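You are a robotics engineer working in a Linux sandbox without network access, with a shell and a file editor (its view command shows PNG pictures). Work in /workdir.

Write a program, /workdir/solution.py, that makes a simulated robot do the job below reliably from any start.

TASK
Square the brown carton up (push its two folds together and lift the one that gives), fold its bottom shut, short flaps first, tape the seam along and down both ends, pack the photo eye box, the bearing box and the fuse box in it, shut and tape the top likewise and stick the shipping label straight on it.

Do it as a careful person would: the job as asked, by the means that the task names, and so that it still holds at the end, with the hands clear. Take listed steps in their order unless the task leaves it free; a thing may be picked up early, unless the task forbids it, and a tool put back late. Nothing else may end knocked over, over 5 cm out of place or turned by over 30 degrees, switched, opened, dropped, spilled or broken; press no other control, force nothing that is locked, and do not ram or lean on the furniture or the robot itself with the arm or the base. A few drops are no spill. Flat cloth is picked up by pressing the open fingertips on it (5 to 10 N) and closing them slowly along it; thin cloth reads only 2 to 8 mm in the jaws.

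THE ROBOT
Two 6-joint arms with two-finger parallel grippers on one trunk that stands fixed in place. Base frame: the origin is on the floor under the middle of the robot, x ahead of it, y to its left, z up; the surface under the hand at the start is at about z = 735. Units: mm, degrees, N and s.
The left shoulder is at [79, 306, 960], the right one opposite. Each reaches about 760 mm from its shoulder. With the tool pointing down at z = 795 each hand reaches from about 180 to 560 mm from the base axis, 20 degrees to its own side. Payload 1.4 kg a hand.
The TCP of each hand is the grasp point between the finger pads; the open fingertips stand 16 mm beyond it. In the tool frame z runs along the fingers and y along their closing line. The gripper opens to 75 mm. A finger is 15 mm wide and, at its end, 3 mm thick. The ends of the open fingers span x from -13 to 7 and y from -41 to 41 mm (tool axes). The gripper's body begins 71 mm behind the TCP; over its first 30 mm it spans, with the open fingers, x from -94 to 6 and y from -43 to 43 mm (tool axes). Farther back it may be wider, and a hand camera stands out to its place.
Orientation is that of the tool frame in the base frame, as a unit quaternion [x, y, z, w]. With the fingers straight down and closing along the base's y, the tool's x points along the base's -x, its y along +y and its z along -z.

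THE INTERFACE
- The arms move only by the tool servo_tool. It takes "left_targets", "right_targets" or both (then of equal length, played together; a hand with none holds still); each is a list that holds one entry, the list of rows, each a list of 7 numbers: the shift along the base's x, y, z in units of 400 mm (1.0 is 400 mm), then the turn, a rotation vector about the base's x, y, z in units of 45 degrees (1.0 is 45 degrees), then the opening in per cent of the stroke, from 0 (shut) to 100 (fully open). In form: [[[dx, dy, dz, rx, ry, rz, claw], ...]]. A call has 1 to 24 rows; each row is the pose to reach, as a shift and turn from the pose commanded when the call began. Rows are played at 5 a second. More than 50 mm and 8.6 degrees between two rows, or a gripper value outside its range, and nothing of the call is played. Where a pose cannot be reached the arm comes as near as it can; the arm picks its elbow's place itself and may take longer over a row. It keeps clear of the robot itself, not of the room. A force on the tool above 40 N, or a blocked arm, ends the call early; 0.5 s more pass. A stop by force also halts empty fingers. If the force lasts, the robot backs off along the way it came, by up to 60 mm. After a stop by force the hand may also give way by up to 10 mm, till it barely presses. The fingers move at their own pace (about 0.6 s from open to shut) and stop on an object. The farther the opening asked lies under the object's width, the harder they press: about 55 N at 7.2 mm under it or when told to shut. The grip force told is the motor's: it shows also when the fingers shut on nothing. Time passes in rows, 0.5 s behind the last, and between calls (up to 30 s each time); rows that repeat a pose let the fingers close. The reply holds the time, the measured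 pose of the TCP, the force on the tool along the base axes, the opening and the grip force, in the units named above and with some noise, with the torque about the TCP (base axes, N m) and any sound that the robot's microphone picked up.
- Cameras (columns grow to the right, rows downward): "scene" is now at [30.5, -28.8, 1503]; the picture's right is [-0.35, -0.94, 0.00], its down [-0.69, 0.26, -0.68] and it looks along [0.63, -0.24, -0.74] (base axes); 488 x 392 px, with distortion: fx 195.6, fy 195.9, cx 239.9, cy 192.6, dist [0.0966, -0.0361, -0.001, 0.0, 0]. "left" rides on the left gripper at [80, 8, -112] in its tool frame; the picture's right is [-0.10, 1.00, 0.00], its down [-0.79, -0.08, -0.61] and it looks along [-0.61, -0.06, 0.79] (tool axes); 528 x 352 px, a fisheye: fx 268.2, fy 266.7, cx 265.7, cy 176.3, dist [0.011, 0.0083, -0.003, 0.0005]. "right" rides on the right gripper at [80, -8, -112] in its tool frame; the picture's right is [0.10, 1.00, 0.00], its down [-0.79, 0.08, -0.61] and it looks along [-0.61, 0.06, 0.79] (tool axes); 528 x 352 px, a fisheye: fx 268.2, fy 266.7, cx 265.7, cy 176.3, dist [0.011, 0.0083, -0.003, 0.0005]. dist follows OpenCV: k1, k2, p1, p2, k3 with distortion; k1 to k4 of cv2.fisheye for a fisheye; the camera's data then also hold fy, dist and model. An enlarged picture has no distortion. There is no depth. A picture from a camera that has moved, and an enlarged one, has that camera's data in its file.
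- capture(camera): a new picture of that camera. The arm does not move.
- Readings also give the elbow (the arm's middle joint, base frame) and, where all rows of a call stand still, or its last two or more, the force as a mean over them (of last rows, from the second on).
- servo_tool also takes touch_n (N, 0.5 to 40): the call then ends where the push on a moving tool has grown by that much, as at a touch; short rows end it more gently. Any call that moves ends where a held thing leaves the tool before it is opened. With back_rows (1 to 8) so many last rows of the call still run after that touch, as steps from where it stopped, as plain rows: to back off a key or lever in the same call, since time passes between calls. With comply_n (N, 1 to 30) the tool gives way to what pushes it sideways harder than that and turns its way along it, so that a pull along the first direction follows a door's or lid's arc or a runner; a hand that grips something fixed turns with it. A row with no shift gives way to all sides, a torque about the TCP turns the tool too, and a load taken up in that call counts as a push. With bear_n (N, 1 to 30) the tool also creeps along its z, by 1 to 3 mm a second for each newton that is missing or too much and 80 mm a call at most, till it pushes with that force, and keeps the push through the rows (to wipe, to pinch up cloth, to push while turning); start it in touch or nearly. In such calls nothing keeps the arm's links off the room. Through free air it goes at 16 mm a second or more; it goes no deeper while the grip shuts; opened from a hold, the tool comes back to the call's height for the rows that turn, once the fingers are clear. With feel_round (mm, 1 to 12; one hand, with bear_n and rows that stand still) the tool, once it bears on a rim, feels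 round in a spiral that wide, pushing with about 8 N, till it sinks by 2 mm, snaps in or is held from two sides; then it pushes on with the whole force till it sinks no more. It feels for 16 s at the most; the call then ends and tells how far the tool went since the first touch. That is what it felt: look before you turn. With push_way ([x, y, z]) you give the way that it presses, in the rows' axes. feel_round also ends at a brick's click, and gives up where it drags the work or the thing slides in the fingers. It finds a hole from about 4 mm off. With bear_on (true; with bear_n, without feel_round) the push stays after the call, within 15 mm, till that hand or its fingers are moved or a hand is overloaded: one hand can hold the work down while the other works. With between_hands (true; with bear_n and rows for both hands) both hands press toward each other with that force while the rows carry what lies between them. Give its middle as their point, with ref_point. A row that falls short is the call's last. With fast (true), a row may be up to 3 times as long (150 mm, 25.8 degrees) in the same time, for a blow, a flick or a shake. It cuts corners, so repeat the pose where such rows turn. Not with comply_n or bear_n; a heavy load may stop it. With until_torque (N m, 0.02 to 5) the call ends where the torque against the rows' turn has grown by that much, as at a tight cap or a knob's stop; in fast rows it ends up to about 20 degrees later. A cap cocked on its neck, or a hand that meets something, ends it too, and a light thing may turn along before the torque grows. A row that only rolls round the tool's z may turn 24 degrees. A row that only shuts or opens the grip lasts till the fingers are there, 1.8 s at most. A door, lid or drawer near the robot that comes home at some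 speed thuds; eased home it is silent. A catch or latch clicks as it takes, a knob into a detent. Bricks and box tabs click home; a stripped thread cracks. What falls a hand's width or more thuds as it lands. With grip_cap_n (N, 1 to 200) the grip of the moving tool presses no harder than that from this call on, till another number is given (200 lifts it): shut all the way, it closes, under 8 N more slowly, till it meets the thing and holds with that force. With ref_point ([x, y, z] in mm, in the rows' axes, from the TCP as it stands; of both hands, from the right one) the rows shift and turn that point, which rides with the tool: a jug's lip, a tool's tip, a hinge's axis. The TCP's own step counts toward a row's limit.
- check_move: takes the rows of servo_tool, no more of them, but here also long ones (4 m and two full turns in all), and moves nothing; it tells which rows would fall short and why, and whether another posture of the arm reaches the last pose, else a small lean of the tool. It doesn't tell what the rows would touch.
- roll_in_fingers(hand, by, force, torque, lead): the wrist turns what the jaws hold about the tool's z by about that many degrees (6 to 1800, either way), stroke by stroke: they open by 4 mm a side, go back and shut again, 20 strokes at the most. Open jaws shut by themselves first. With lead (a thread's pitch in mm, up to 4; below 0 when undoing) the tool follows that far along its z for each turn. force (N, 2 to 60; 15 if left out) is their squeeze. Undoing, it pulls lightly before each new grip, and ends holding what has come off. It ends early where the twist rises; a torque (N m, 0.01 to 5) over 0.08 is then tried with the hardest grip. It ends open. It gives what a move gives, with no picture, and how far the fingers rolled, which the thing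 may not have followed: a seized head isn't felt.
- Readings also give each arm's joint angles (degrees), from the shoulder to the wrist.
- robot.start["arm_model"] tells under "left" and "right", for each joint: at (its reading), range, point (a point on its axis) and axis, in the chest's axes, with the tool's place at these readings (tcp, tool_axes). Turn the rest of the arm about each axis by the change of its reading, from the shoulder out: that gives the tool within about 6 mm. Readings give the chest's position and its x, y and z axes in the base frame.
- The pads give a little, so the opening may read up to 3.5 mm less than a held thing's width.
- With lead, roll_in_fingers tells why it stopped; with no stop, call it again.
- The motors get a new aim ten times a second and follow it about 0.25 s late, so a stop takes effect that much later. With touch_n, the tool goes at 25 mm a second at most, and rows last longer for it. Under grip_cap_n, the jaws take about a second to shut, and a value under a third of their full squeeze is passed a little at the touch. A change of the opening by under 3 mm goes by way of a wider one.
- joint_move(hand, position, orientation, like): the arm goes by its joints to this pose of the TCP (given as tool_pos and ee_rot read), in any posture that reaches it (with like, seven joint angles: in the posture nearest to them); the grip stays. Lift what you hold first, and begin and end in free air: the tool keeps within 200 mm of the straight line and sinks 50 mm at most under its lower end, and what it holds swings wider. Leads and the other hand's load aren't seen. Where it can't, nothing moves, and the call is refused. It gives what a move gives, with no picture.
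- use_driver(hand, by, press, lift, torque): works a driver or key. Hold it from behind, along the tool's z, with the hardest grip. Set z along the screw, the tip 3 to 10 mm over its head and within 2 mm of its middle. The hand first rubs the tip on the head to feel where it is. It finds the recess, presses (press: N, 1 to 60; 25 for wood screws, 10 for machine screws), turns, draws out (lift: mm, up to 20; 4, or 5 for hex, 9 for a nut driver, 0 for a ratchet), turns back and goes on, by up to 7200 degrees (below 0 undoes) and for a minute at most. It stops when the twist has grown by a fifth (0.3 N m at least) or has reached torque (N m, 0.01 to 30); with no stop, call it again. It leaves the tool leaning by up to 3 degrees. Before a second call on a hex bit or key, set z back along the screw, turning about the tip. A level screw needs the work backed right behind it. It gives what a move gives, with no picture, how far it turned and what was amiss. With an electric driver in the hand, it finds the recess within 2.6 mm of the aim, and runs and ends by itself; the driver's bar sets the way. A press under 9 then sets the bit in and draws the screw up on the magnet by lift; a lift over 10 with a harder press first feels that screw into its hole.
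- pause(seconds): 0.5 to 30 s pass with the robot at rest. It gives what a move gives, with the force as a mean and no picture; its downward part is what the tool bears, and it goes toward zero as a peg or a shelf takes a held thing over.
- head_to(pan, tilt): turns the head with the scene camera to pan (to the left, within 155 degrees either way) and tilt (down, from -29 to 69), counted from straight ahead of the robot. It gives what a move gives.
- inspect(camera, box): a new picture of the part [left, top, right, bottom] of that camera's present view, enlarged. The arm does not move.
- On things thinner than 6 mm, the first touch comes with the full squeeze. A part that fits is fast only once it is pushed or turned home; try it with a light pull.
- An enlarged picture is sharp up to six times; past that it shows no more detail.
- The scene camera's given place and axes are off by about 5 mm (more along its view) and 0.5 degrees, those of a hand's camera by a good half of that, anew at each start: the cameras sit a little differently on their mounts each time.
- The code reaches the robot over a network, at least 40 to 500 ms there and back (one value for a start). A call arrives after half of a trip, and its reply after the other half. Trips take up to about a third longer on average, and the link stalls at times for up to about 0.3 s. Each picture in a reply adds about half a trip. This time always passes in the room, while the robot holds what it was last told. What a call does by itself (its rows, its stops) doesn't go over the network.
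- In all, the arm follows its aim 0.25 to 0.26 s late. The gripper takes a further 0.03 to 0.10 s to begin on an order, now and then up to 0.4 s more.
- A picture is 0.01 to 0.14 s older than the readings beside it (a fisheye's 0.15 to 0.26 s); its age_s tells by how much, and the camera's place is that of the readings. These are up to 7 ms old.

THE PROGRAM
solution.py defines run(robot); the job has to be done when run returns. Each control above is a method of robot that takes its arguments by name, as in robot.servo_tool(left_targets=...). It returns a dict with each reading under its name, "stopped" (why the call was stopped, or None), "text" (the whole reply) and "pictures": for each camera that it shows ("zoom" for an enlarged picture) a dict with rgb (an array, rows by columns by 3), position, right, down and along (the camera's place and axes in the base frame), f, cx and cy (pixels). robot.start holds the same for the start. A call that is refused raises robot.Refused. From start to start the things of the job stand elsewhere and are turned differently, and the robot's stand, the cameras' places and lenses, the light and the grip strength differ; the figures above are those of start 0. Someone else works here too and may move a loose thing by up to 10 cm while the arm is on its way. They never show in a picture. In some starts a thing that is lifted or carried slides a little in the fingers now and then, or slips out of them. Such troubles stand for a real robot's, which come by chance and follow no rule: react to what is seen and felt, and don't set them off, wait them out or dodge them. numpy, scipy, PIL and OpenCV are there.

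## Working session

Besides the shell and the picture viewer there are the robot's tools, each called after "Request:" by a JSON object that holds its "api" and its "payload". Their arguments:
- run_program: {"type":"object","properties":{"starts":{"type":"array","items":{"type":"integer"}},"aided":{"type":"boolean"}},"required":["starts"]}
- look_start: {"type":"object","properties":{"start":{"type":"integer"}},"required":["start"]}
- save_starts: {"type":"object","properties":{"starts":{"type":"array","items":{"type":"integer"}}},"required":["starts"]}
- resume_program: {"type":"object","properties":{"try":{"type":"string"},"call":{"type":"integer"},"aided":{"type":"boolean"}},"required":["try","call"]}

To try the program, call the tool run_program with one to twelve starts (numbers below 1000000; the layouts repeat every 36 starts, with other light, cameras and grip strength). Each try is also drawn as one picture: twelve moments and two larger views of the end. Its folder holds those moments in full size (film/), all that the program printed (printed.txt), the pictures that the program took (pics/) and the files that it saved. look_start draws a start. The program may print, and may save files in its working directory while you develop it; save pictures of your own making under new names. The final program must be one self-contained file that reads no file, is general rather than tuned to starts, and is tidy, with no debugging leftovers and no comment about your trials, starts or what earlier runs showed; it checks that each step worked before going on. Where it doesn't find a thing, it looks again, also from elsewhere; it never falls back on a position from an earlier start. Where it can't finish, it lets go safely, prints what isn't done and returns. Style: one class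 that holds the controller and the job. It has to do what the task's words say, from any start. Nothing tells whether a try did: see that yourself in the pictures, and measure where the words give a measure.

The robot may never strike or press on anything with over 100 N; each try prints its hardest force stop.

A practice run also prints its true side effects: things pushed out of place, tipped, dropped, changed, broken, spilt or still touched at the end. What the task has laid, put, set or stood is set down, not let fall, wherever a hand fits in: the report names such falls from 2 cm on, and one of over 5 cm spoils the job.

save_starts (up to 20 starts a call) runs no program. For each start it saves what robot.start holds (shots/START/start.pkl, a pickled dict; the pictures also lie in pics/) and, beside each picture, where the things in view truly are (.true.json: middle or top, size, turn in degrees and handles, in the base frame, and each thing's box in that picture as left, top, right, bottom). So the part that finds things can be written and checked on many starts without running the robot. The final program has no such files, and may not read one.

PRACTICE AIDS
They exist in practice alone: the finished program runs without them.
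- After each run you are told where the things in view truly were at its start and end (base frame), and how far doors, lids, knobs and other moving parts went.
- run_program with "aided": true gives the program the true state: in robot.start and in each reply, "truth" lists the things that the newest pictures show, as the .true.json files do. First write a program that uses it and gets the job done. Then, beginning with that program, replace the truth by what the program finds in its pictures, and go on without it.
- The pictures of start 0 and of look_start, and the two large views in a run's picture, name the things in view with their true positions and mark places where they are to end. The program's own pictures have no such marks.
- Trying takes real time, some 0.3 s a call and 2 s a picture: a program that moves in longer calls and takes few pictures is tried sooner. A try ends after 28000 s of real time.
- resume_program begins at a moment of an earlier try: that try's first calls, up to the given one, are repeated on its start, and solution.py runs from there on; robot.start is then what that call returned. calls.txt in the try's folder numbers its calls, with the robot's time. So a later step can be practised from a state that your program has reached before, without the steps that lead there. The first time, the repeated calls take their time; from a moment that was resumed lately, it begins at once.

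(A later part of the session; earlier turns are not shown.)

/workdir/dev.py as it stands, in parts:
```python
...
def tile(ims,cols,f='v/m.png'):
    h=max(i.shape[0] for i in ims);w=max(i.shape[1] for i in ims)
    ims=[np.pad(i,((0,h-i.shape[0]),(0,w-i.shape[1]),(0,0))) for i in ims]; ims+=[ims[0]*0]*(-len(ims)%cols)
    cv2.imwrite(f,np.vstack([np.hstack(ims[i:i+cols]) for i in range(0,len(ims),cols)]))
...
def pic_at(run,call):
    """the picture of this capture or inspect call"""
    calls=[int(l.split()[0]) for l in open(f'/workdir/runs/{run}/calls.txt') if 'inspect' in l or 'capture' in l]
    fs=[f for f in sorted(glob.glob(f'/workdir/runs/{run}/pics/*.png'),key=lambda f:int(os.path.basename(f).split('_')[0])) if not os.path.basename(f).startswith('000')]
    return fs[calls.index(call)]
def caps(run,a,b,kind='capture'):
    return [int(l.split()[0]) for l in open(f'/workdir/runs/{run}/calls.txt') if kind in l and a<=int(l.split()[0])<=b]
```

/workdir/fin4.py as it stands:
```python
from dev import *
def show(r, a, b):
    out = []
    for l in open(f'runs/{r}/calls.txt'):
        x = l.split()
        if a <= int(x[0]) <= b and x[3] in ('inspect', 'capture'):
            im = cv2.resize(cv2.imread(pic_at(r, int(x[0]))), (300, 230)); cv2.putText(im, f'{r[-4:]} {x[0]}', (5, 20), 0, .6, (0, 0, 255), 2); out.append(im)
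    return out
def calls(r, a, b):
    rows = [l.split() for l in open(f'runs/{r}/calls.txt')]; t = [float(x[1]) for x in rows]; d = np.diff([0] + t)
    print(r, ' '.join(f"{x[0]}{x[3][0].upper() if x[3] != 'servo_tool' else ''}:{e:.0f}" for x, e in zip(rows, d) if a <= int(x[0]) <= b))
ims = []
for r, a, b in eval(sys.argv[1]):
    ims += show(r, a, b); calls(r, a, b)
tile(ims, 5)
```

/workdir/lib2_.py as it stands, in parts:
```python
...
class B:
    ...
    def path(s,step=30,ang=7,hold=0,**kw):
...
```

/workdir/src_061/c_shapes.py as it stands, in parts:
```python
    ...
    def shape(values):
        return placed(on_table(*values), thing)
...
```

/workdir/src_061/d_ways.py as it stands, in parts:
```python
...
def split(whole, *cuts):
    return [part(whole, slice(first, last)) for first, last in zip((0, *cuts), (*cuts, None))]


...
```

View /workdir/v/ends061.png

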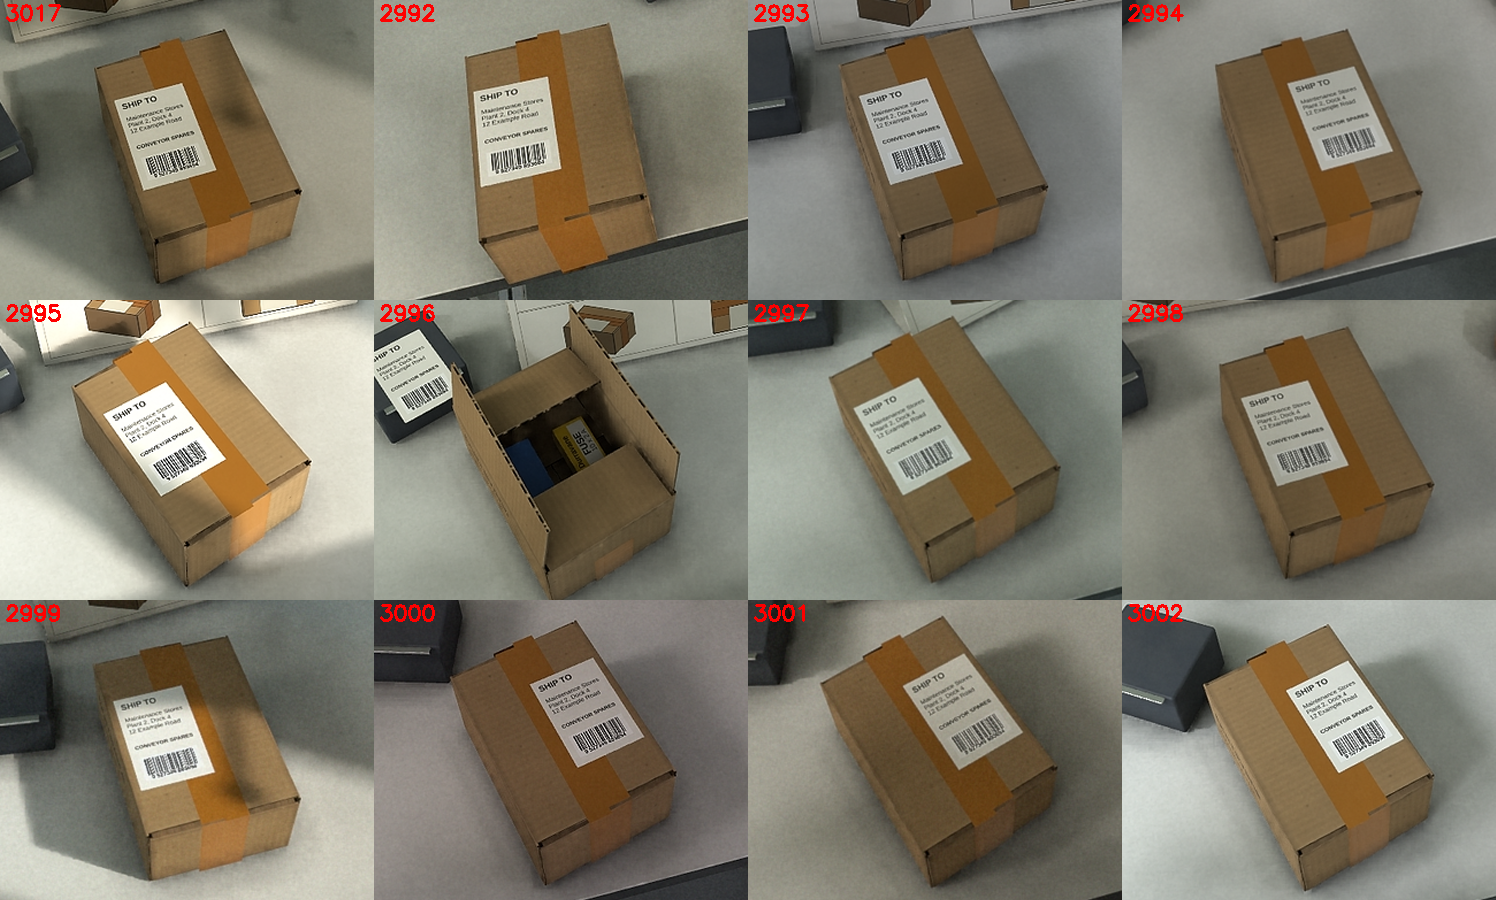

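View /workdir/v/bottoms061.png

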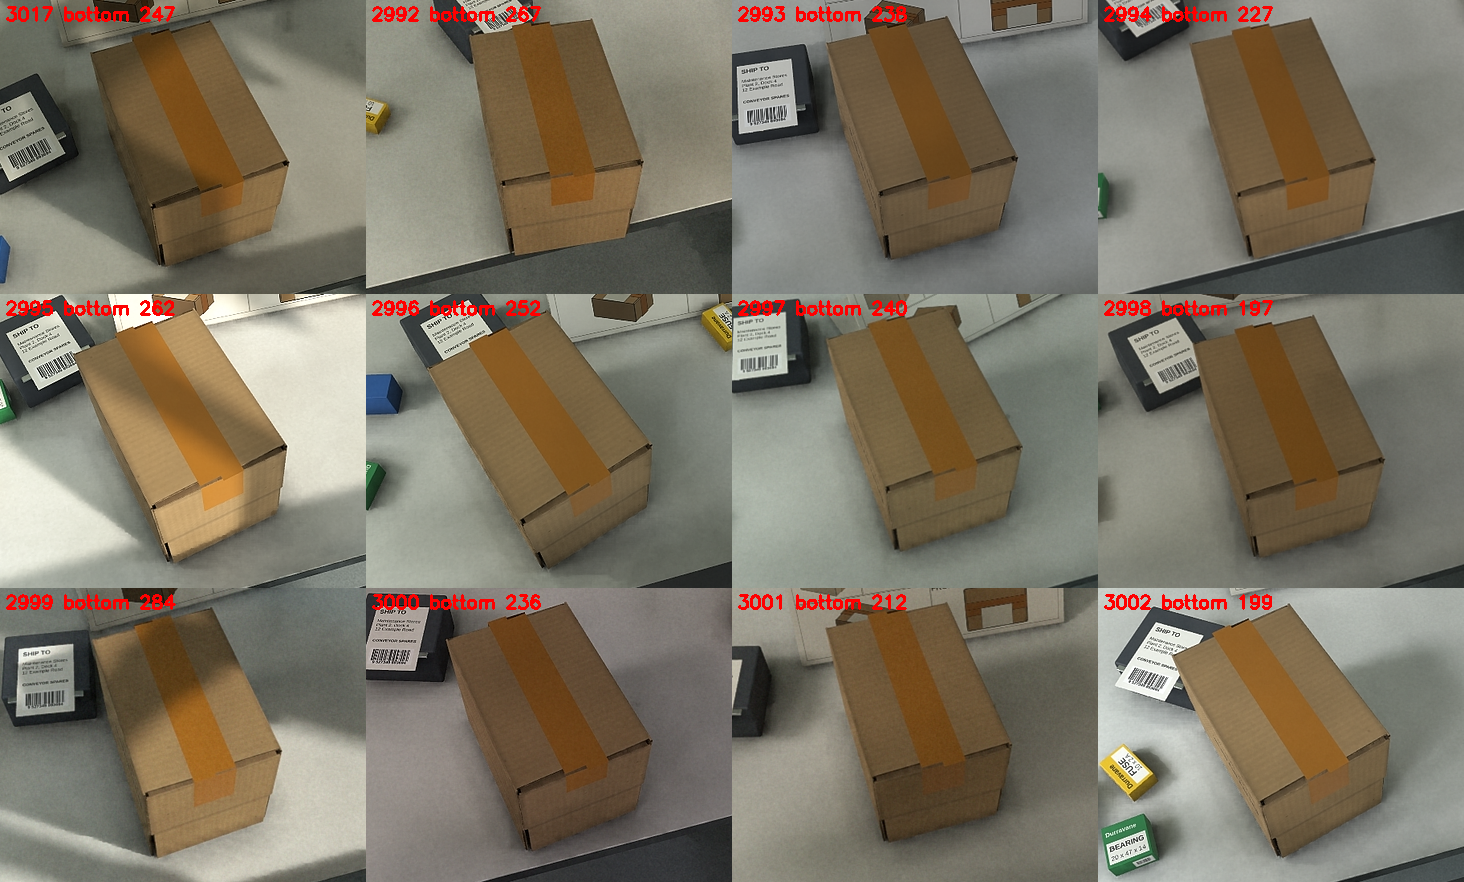

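View /workdir/v/packed061.png

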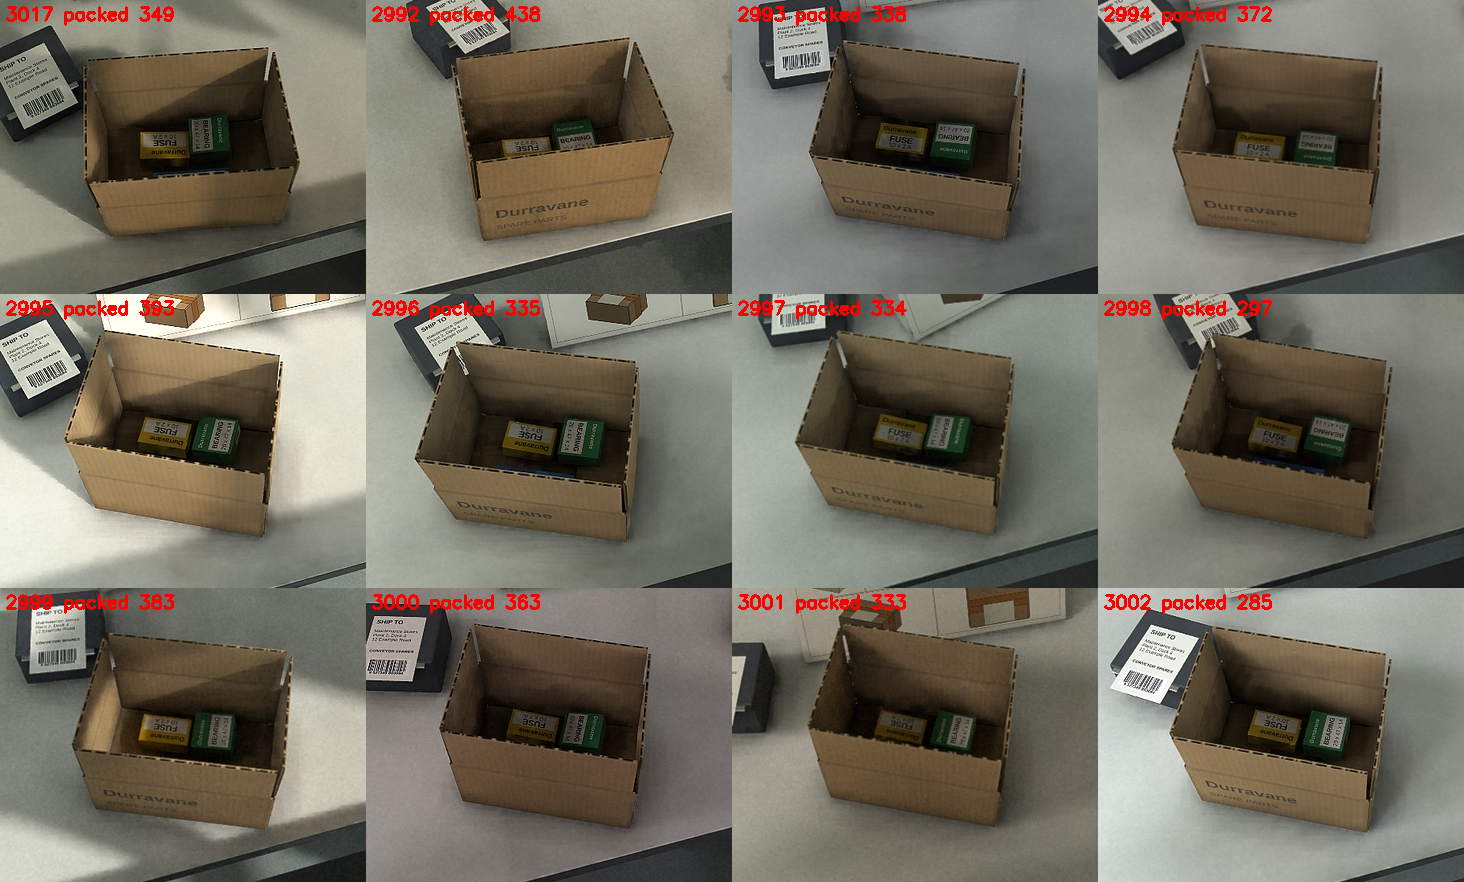

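View /workdir/v/f2996.png

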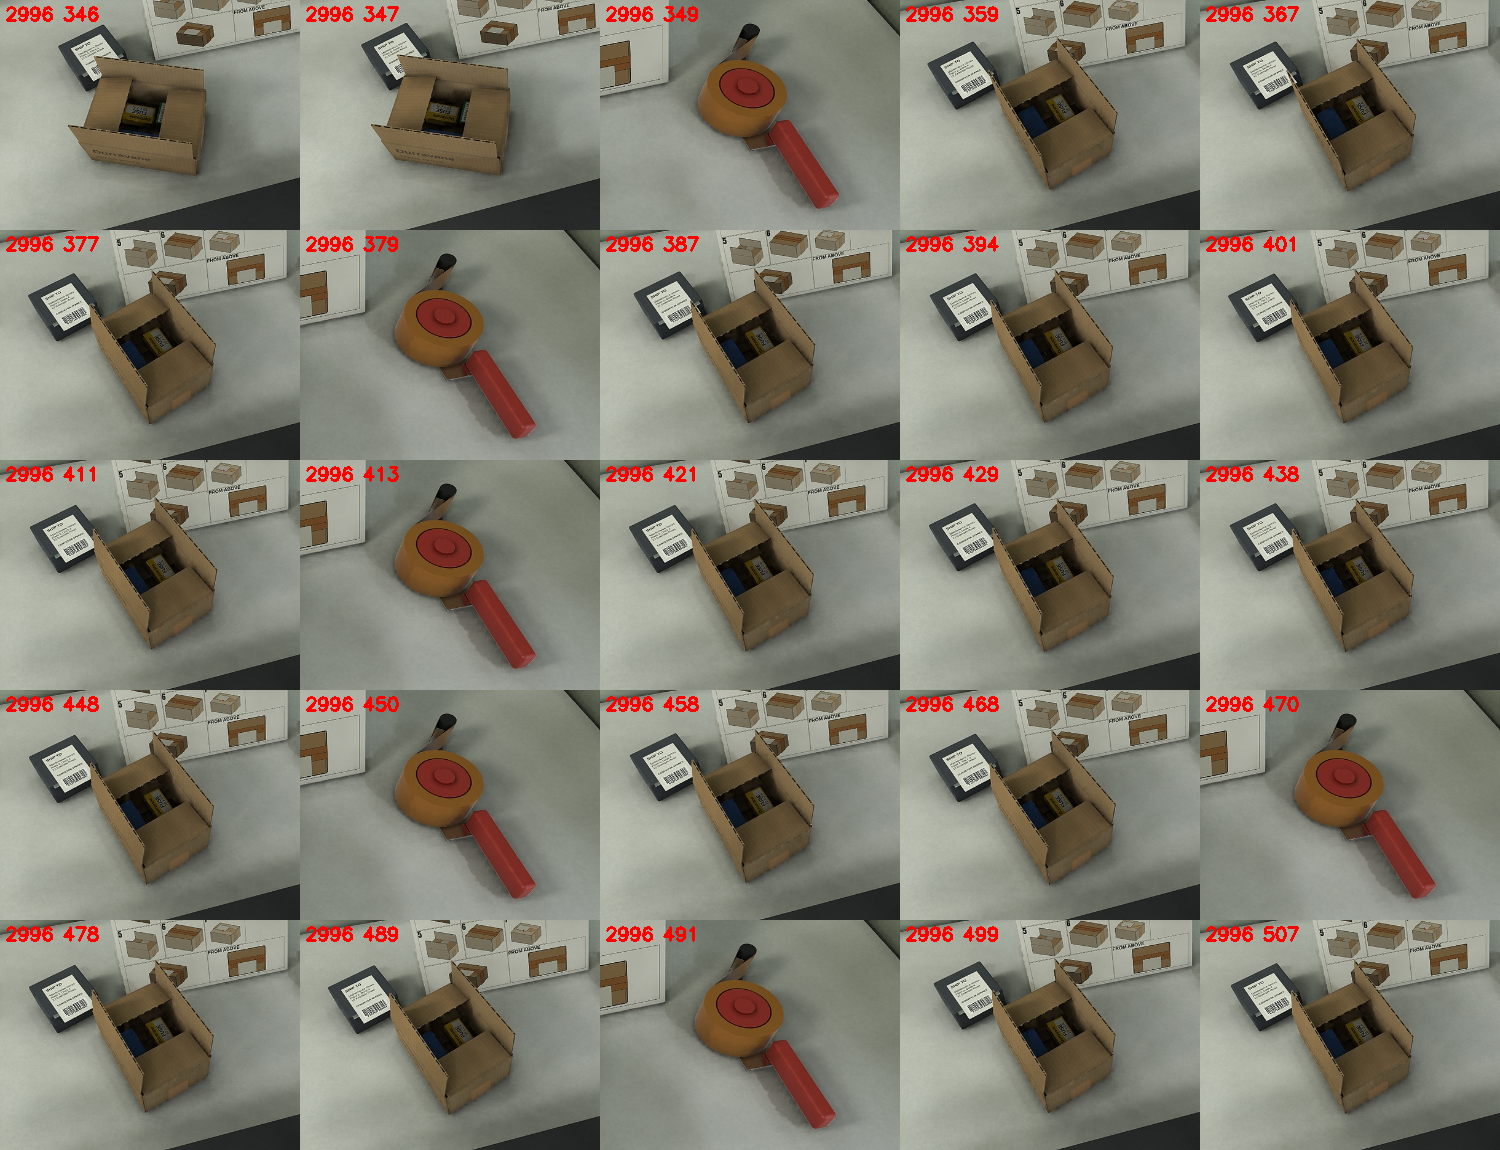

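View /workdir/runs/061_start2996/film.png

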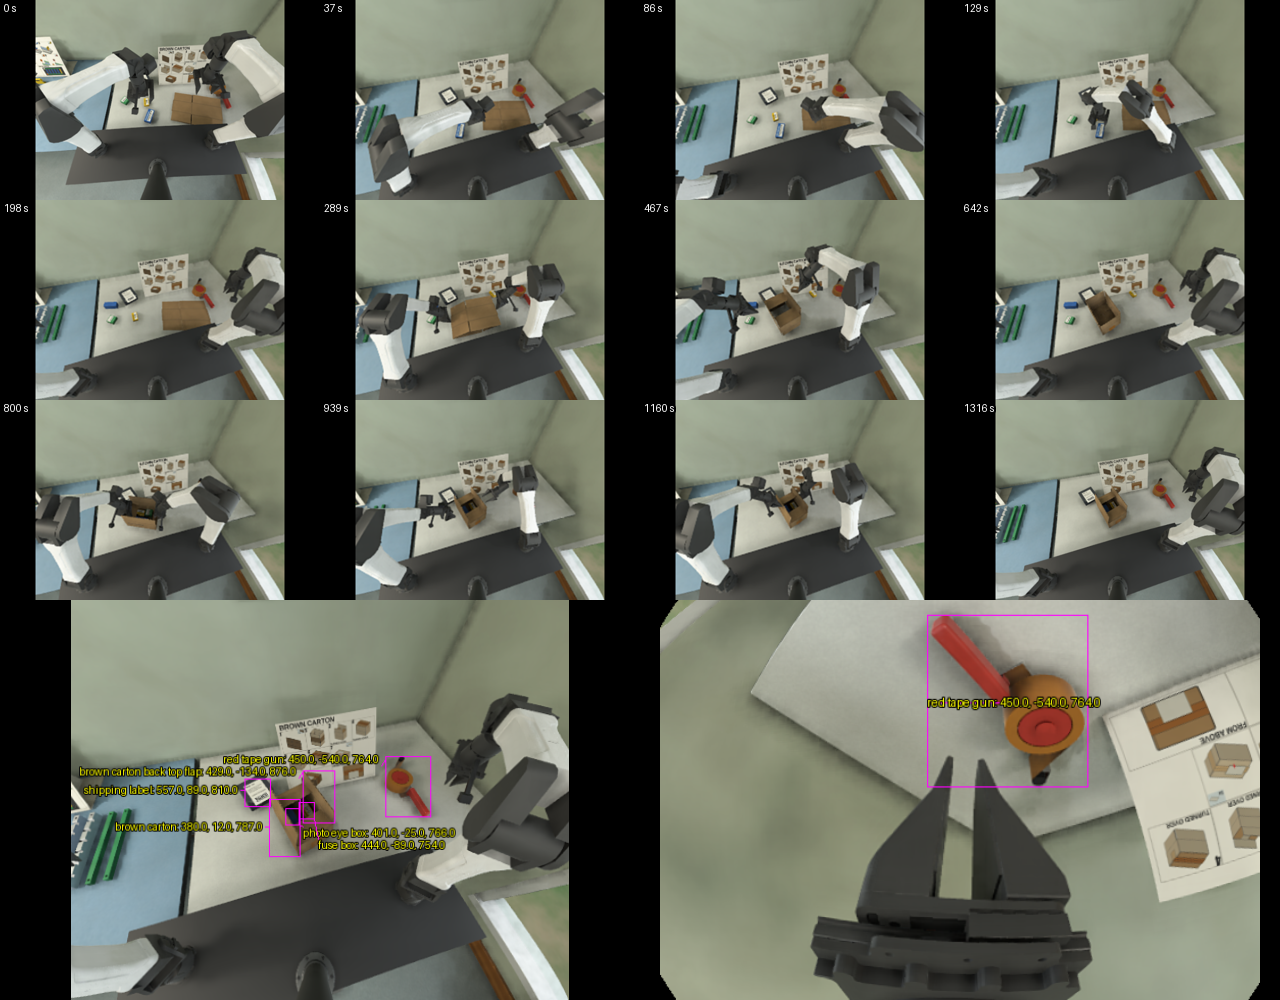

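```bash
cd /workdir && cat > fin6.py <<'E'
from dev import *
ims=[]
for s in [3017,*range(2992,3003)]:
    r=f'061_start{s}'; rows=[l.split() for l in open(f'runs/{r}/calls.txt')]; t=np.array([float(x[1]) for x in rows]); d=np.diff(np.r_[0,t])
    ps=[int(x[0]) for x,e in zip(rows,d) if x[3]=='pause' and e>6]
    lim=ps[4] if len(ps)>4 else 370
    c=max(int(x[0]) for x in rows if x[3]=='inspect' and int(x[0])<lim)
    im=cv2.imread(pic_at(r,c)); h,w=im.shape[:2]; im=cv2.resize(im[h//8:-h//8,w//6:-w//6],(360,290)); im=(255*(im/255.)**.7).astype(np.uint8)
    cv2.putText(im,f'{s} {c}',(5,20),0,.6,(0,0,255),2); ims.append(im)
    caps_=[(int(x[0]),os.path.basename(pic_at(r,int(x[0]))).split('_')[1][0]) for x in rows if x[3]=='capture' and int(x[0])>72]
    print(s,'holds',ps,'captures',' '.join(f'{a}{b}' for a,b in caps_))
tile(ims,4,'v/blue061.png')
E
python fin6.py; python fin4.py "[('061_start2996',72,128),('061_start3017',451,535)]" >/dev/null
```

```text
3017 holds [151, 177, 204, 356, 451] captures 80l 99l 118l 211r 214r 220r 239r 290l 308l 327l 458r 463r 469r 474r 486r 491r 497r 502r 514r 517r 523r 542r
2992 holds [149, 172, 224, 445, 485] captures 80l 99l 117l 183r 231r 234r 240r 259r 321l 352l 369l 399l 418r 492r 495r 501r 520r 534r
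2993 holds [139, 164, 194, 345, 375] captures 78l 96l 108l 201r 204r 210r 230r 280l 298l 316l 382r 385r 391r 410r
2994 holds [133, 156, 185, 380, 411] captures 83l 101l 192r 195r 201r 219r 272l 292r 311l 323s 331l 350l 418r 423r 429r 448r
2995 holds [170, 190, 218, 406, 435] captures 79r 100l 119l 139l 226r 229r 235r 254r 316l 337r 356l 373l 443r 446r 452r 471r
2996 holds [152, 178, 208, 342] captures 79r 93s 102l 122r 215r 218r 224r 243r 280l 299l 316r
2997 holds [143, 169, 197, 341, 370] captures 80l 92l 111l 204r 207r 213r 232r 280l 298l 315l 377r 380r 386r 404r
2998 holds [111, 133, 153, 304, 335] captures 81l 160r 163r 169r 188r 237l 257l 275l 342r 345r 350r 369r
2999 holds [175, 200, 241, 396, 427] captures 81r 95s 103r 124l 144l 210r 248r 251r 257r 276r 327l 345l 363l 434r 437r 443r 462r 477r
3000 holds [135, 166, 193, 373, 403] captures 82l 101l 200r 203r 209r 228r 279l 299r 318l 339l 410r 413r 419r 440r
3001 holds [112, 132, 161, 340, 379] captures 81l 168r 177r 183r 204r 255l 274r 292l 310l 386r 389r 395r 414r
3002 holds [112, 136, 156, 295, 324] captures 80l 163r 166r 172r 191r 226l 244l 263l 331r 334r 340r 359r
```

View /workdir/v/blue061.png

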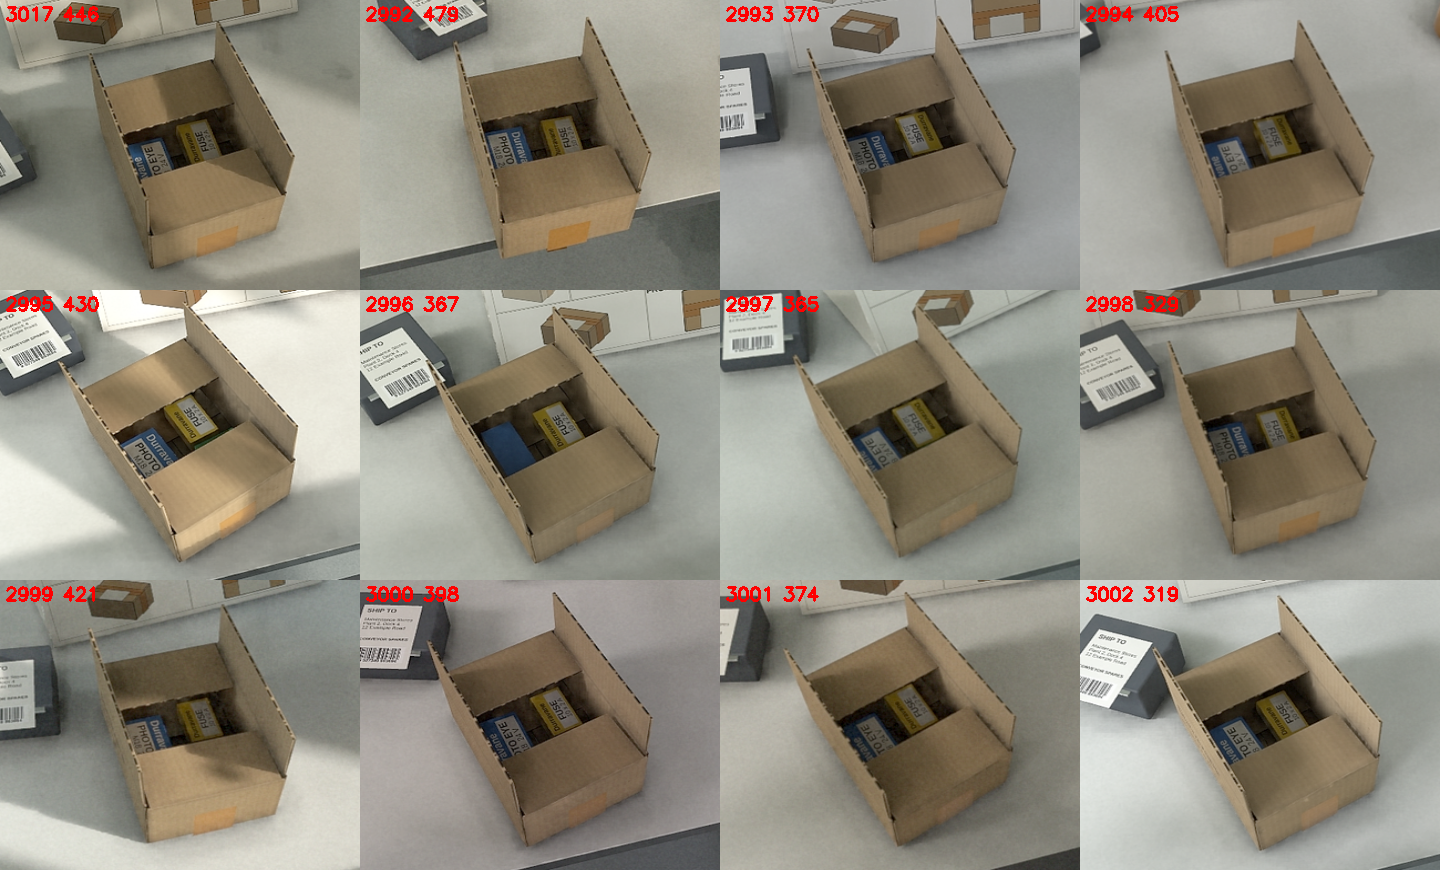

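View /workdir/v/m.png

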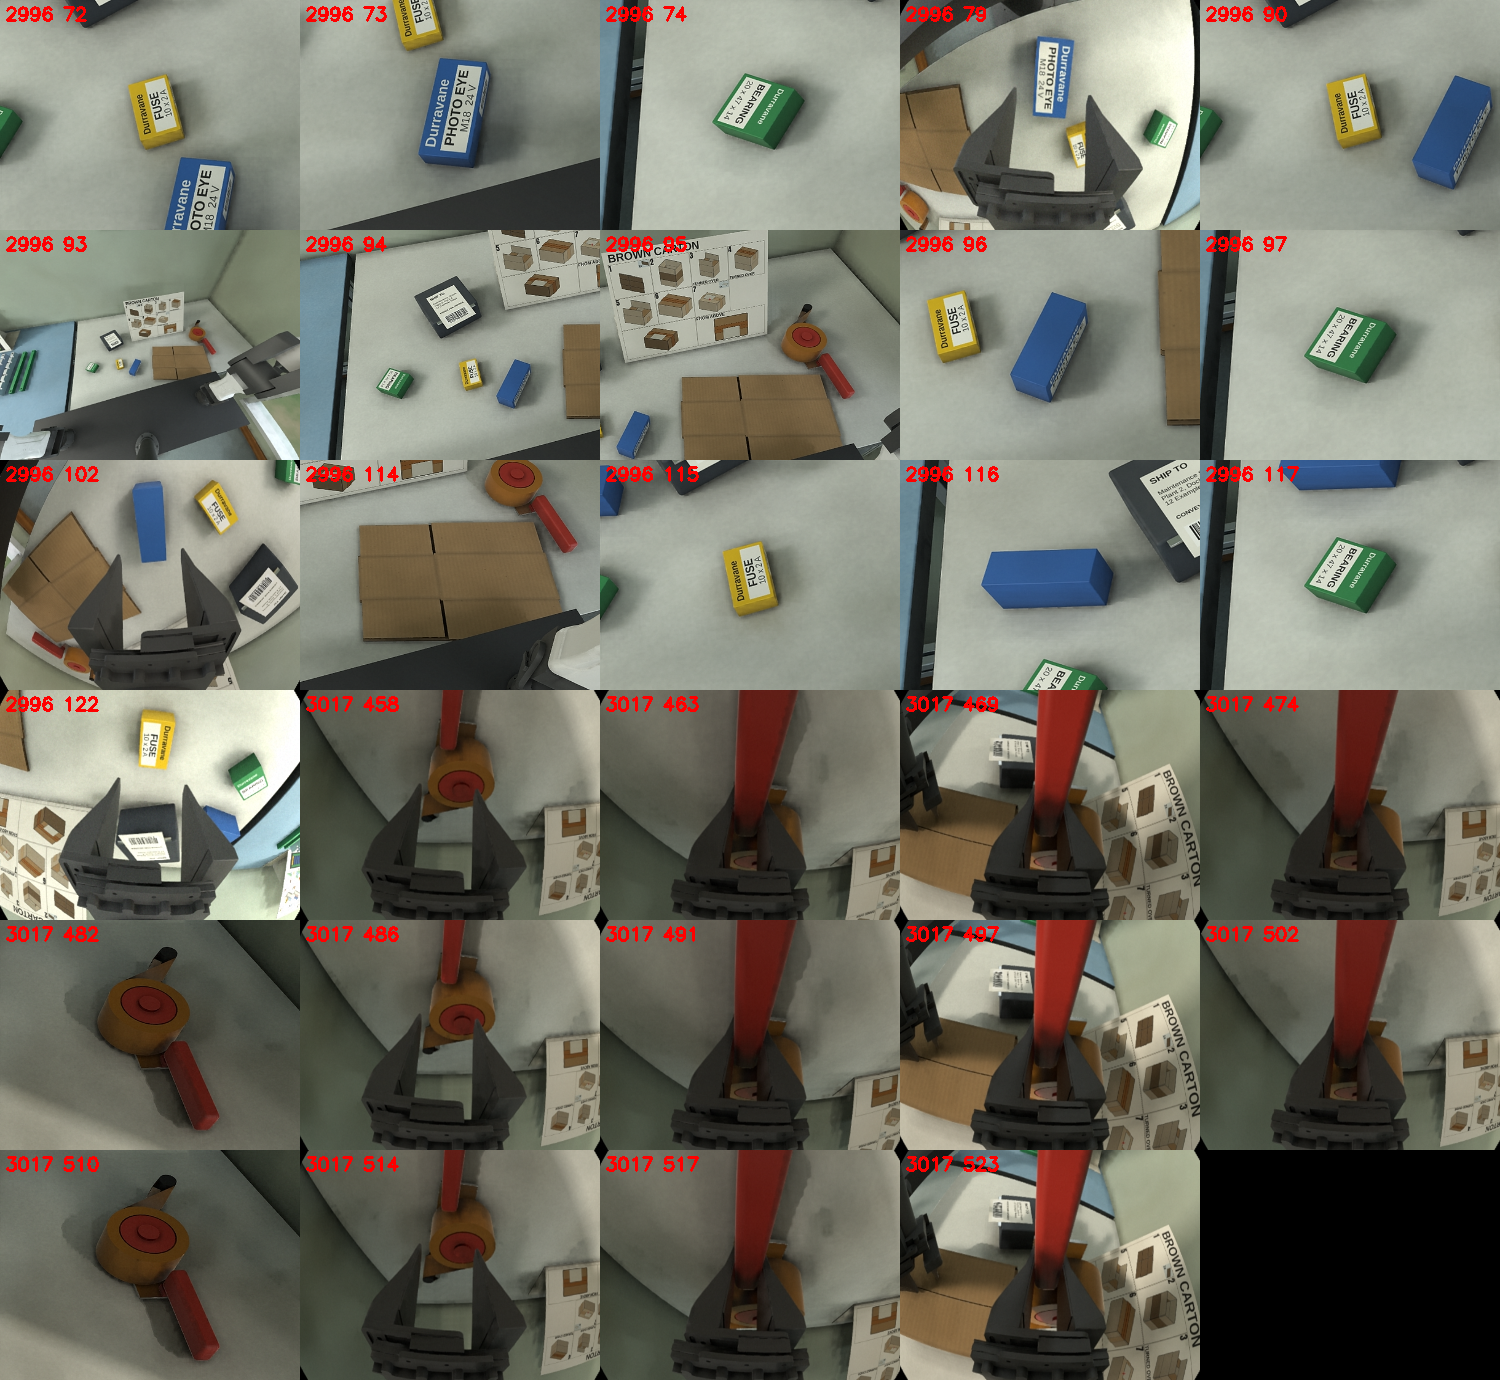

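```bash
cd /workdir && python fin4.py "[('061_start2994',305,333),('061_start2999',72,104),('061_start3001',165,185)]"; cp v/m.png v/a061.png; python - <<'E'
from dev import *
ims=[]
for s,cs in ((2992,(321,352,369,399,418)),(3000,(279,299,318,339)),(3001,(255,274,292,310)),(2995,(316,337,356,373))):
    r=f'061_start{s}'; ins=caps(r,0,999,'inspect')
    row=[]
    for c in cs:
        for k in (c,min(i for i in ins if i>c)):
            im=cv2.resize(cv2.imread(pic_at(r,k)),(190,150)); cv2.putText(im,f'{s} {k}',(3,14),0,.45,(0,0,255),1); row.append(im)
    ims+=row+[row[0]*0]*(10-len(row))
tile(ims,10,'v/b061.png')
E
cmp solution.py runs/061_start3002/solution.py && echo "solution.py is the tested file"; grep -n -i -E "truth|pickle|[^_]open\(|import os" solution.py
```

```text
061_start2994 305I:0 306I:0 307:6 308:3 309:1 310P:1 311C:0 312:2 313:5 314:2 315:2 316:6 317:3 318:2 319I:0 320I:0 321:3 322H:1 323C:0 324I:0 325I:0 326I:0 327I:0 328:5 329:1 330P:1 331C:0 332:2 333:3
061_start2999 72I:0 73:3 74I:0 75I:0 76I:0 77:6 78:1 79:1 80P:1 81C:0 82:2 83:3 84:3 85J:1 86J:1 87:2 88:2 89:1 90:6 91I:0 92I:0 93:3 94H:1 95C:0 96I:0 97I:0 98I:0 99:6 100:3 101:1 102P:1 103C:0 104:2
061_start3001 165:4 166:1 167P:1 168C:0 169:3 170:1 171:2 172:1 173:1 174:1 175:1 176:2 177C:0 178:4 179:6 180:3 181:2 182P:1 183C:0 184:2 185:1
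solution.py is the tested file
```

View /workdir/v/a061.png

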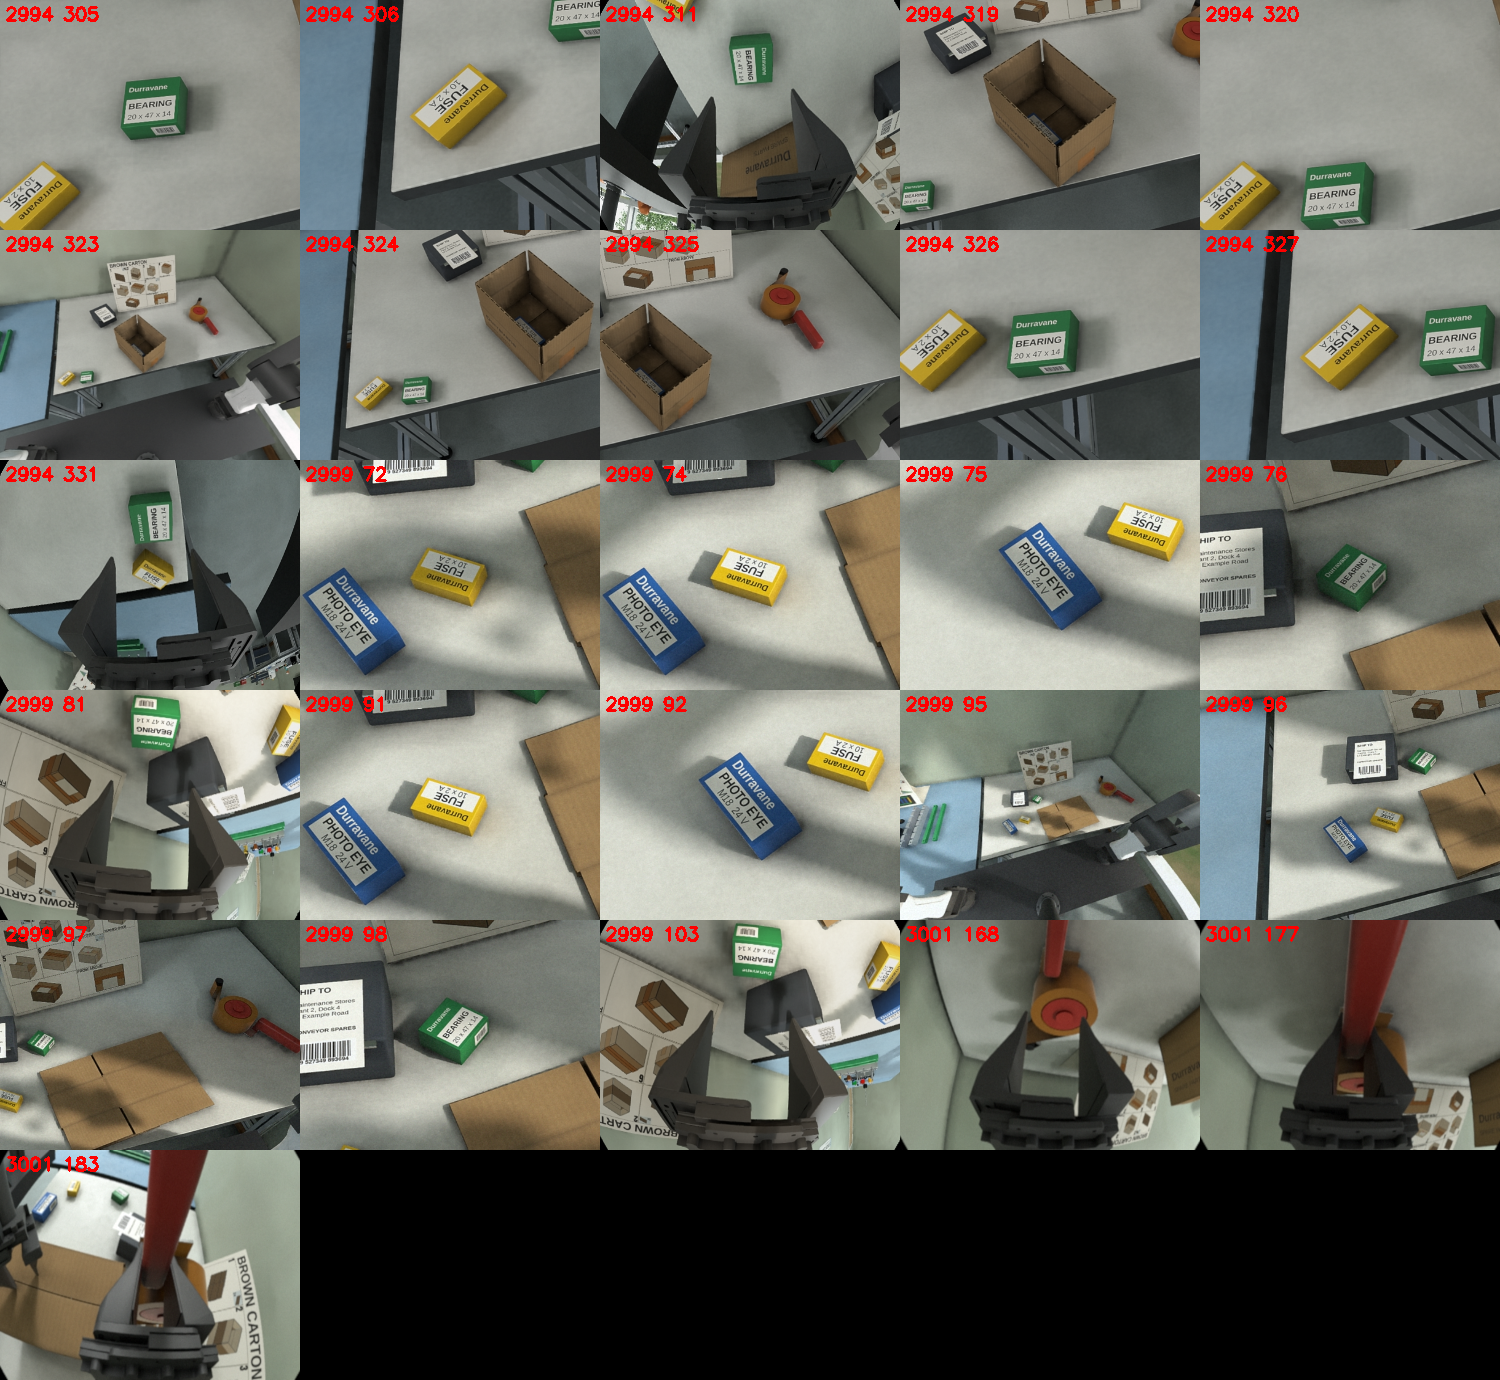

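View /workdir/v/b061.png

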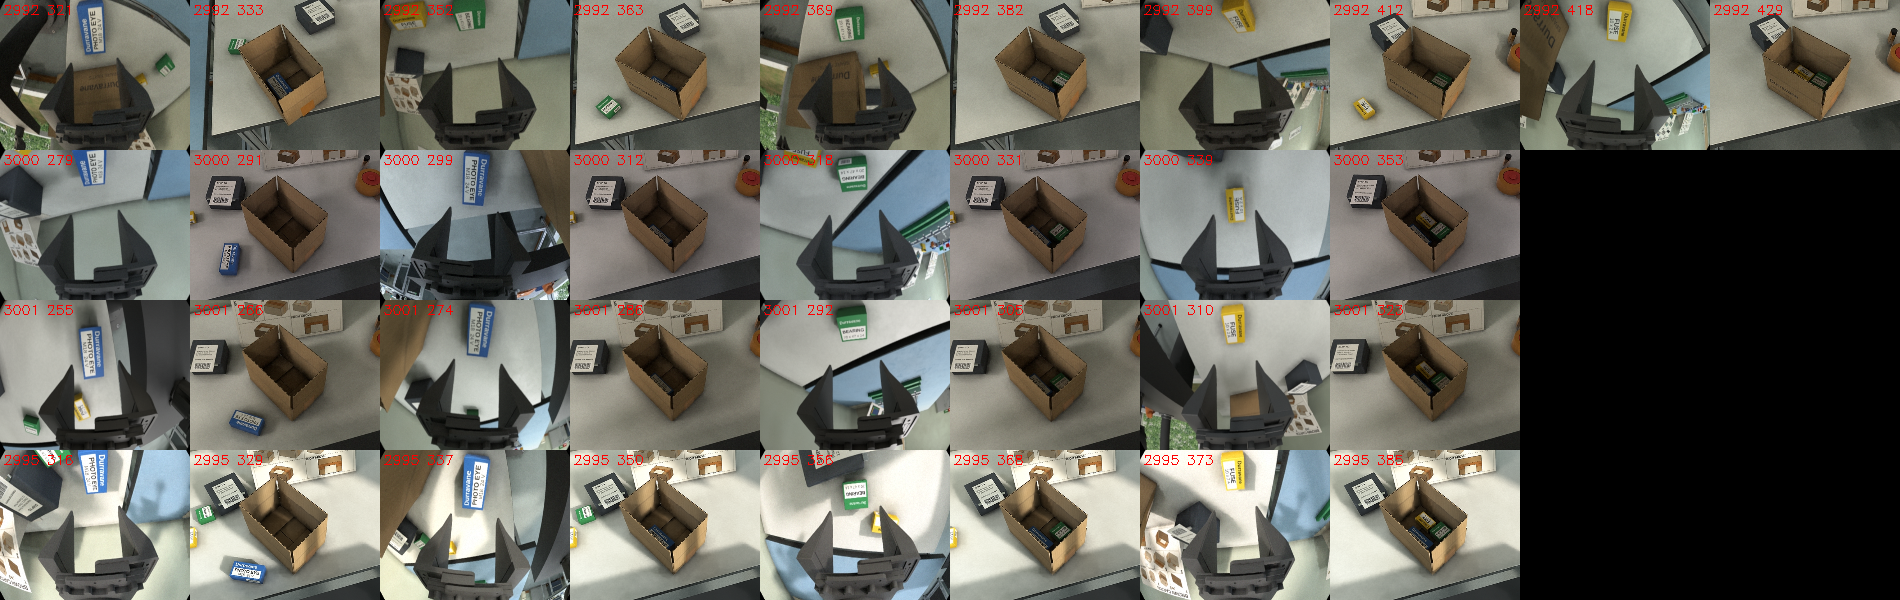

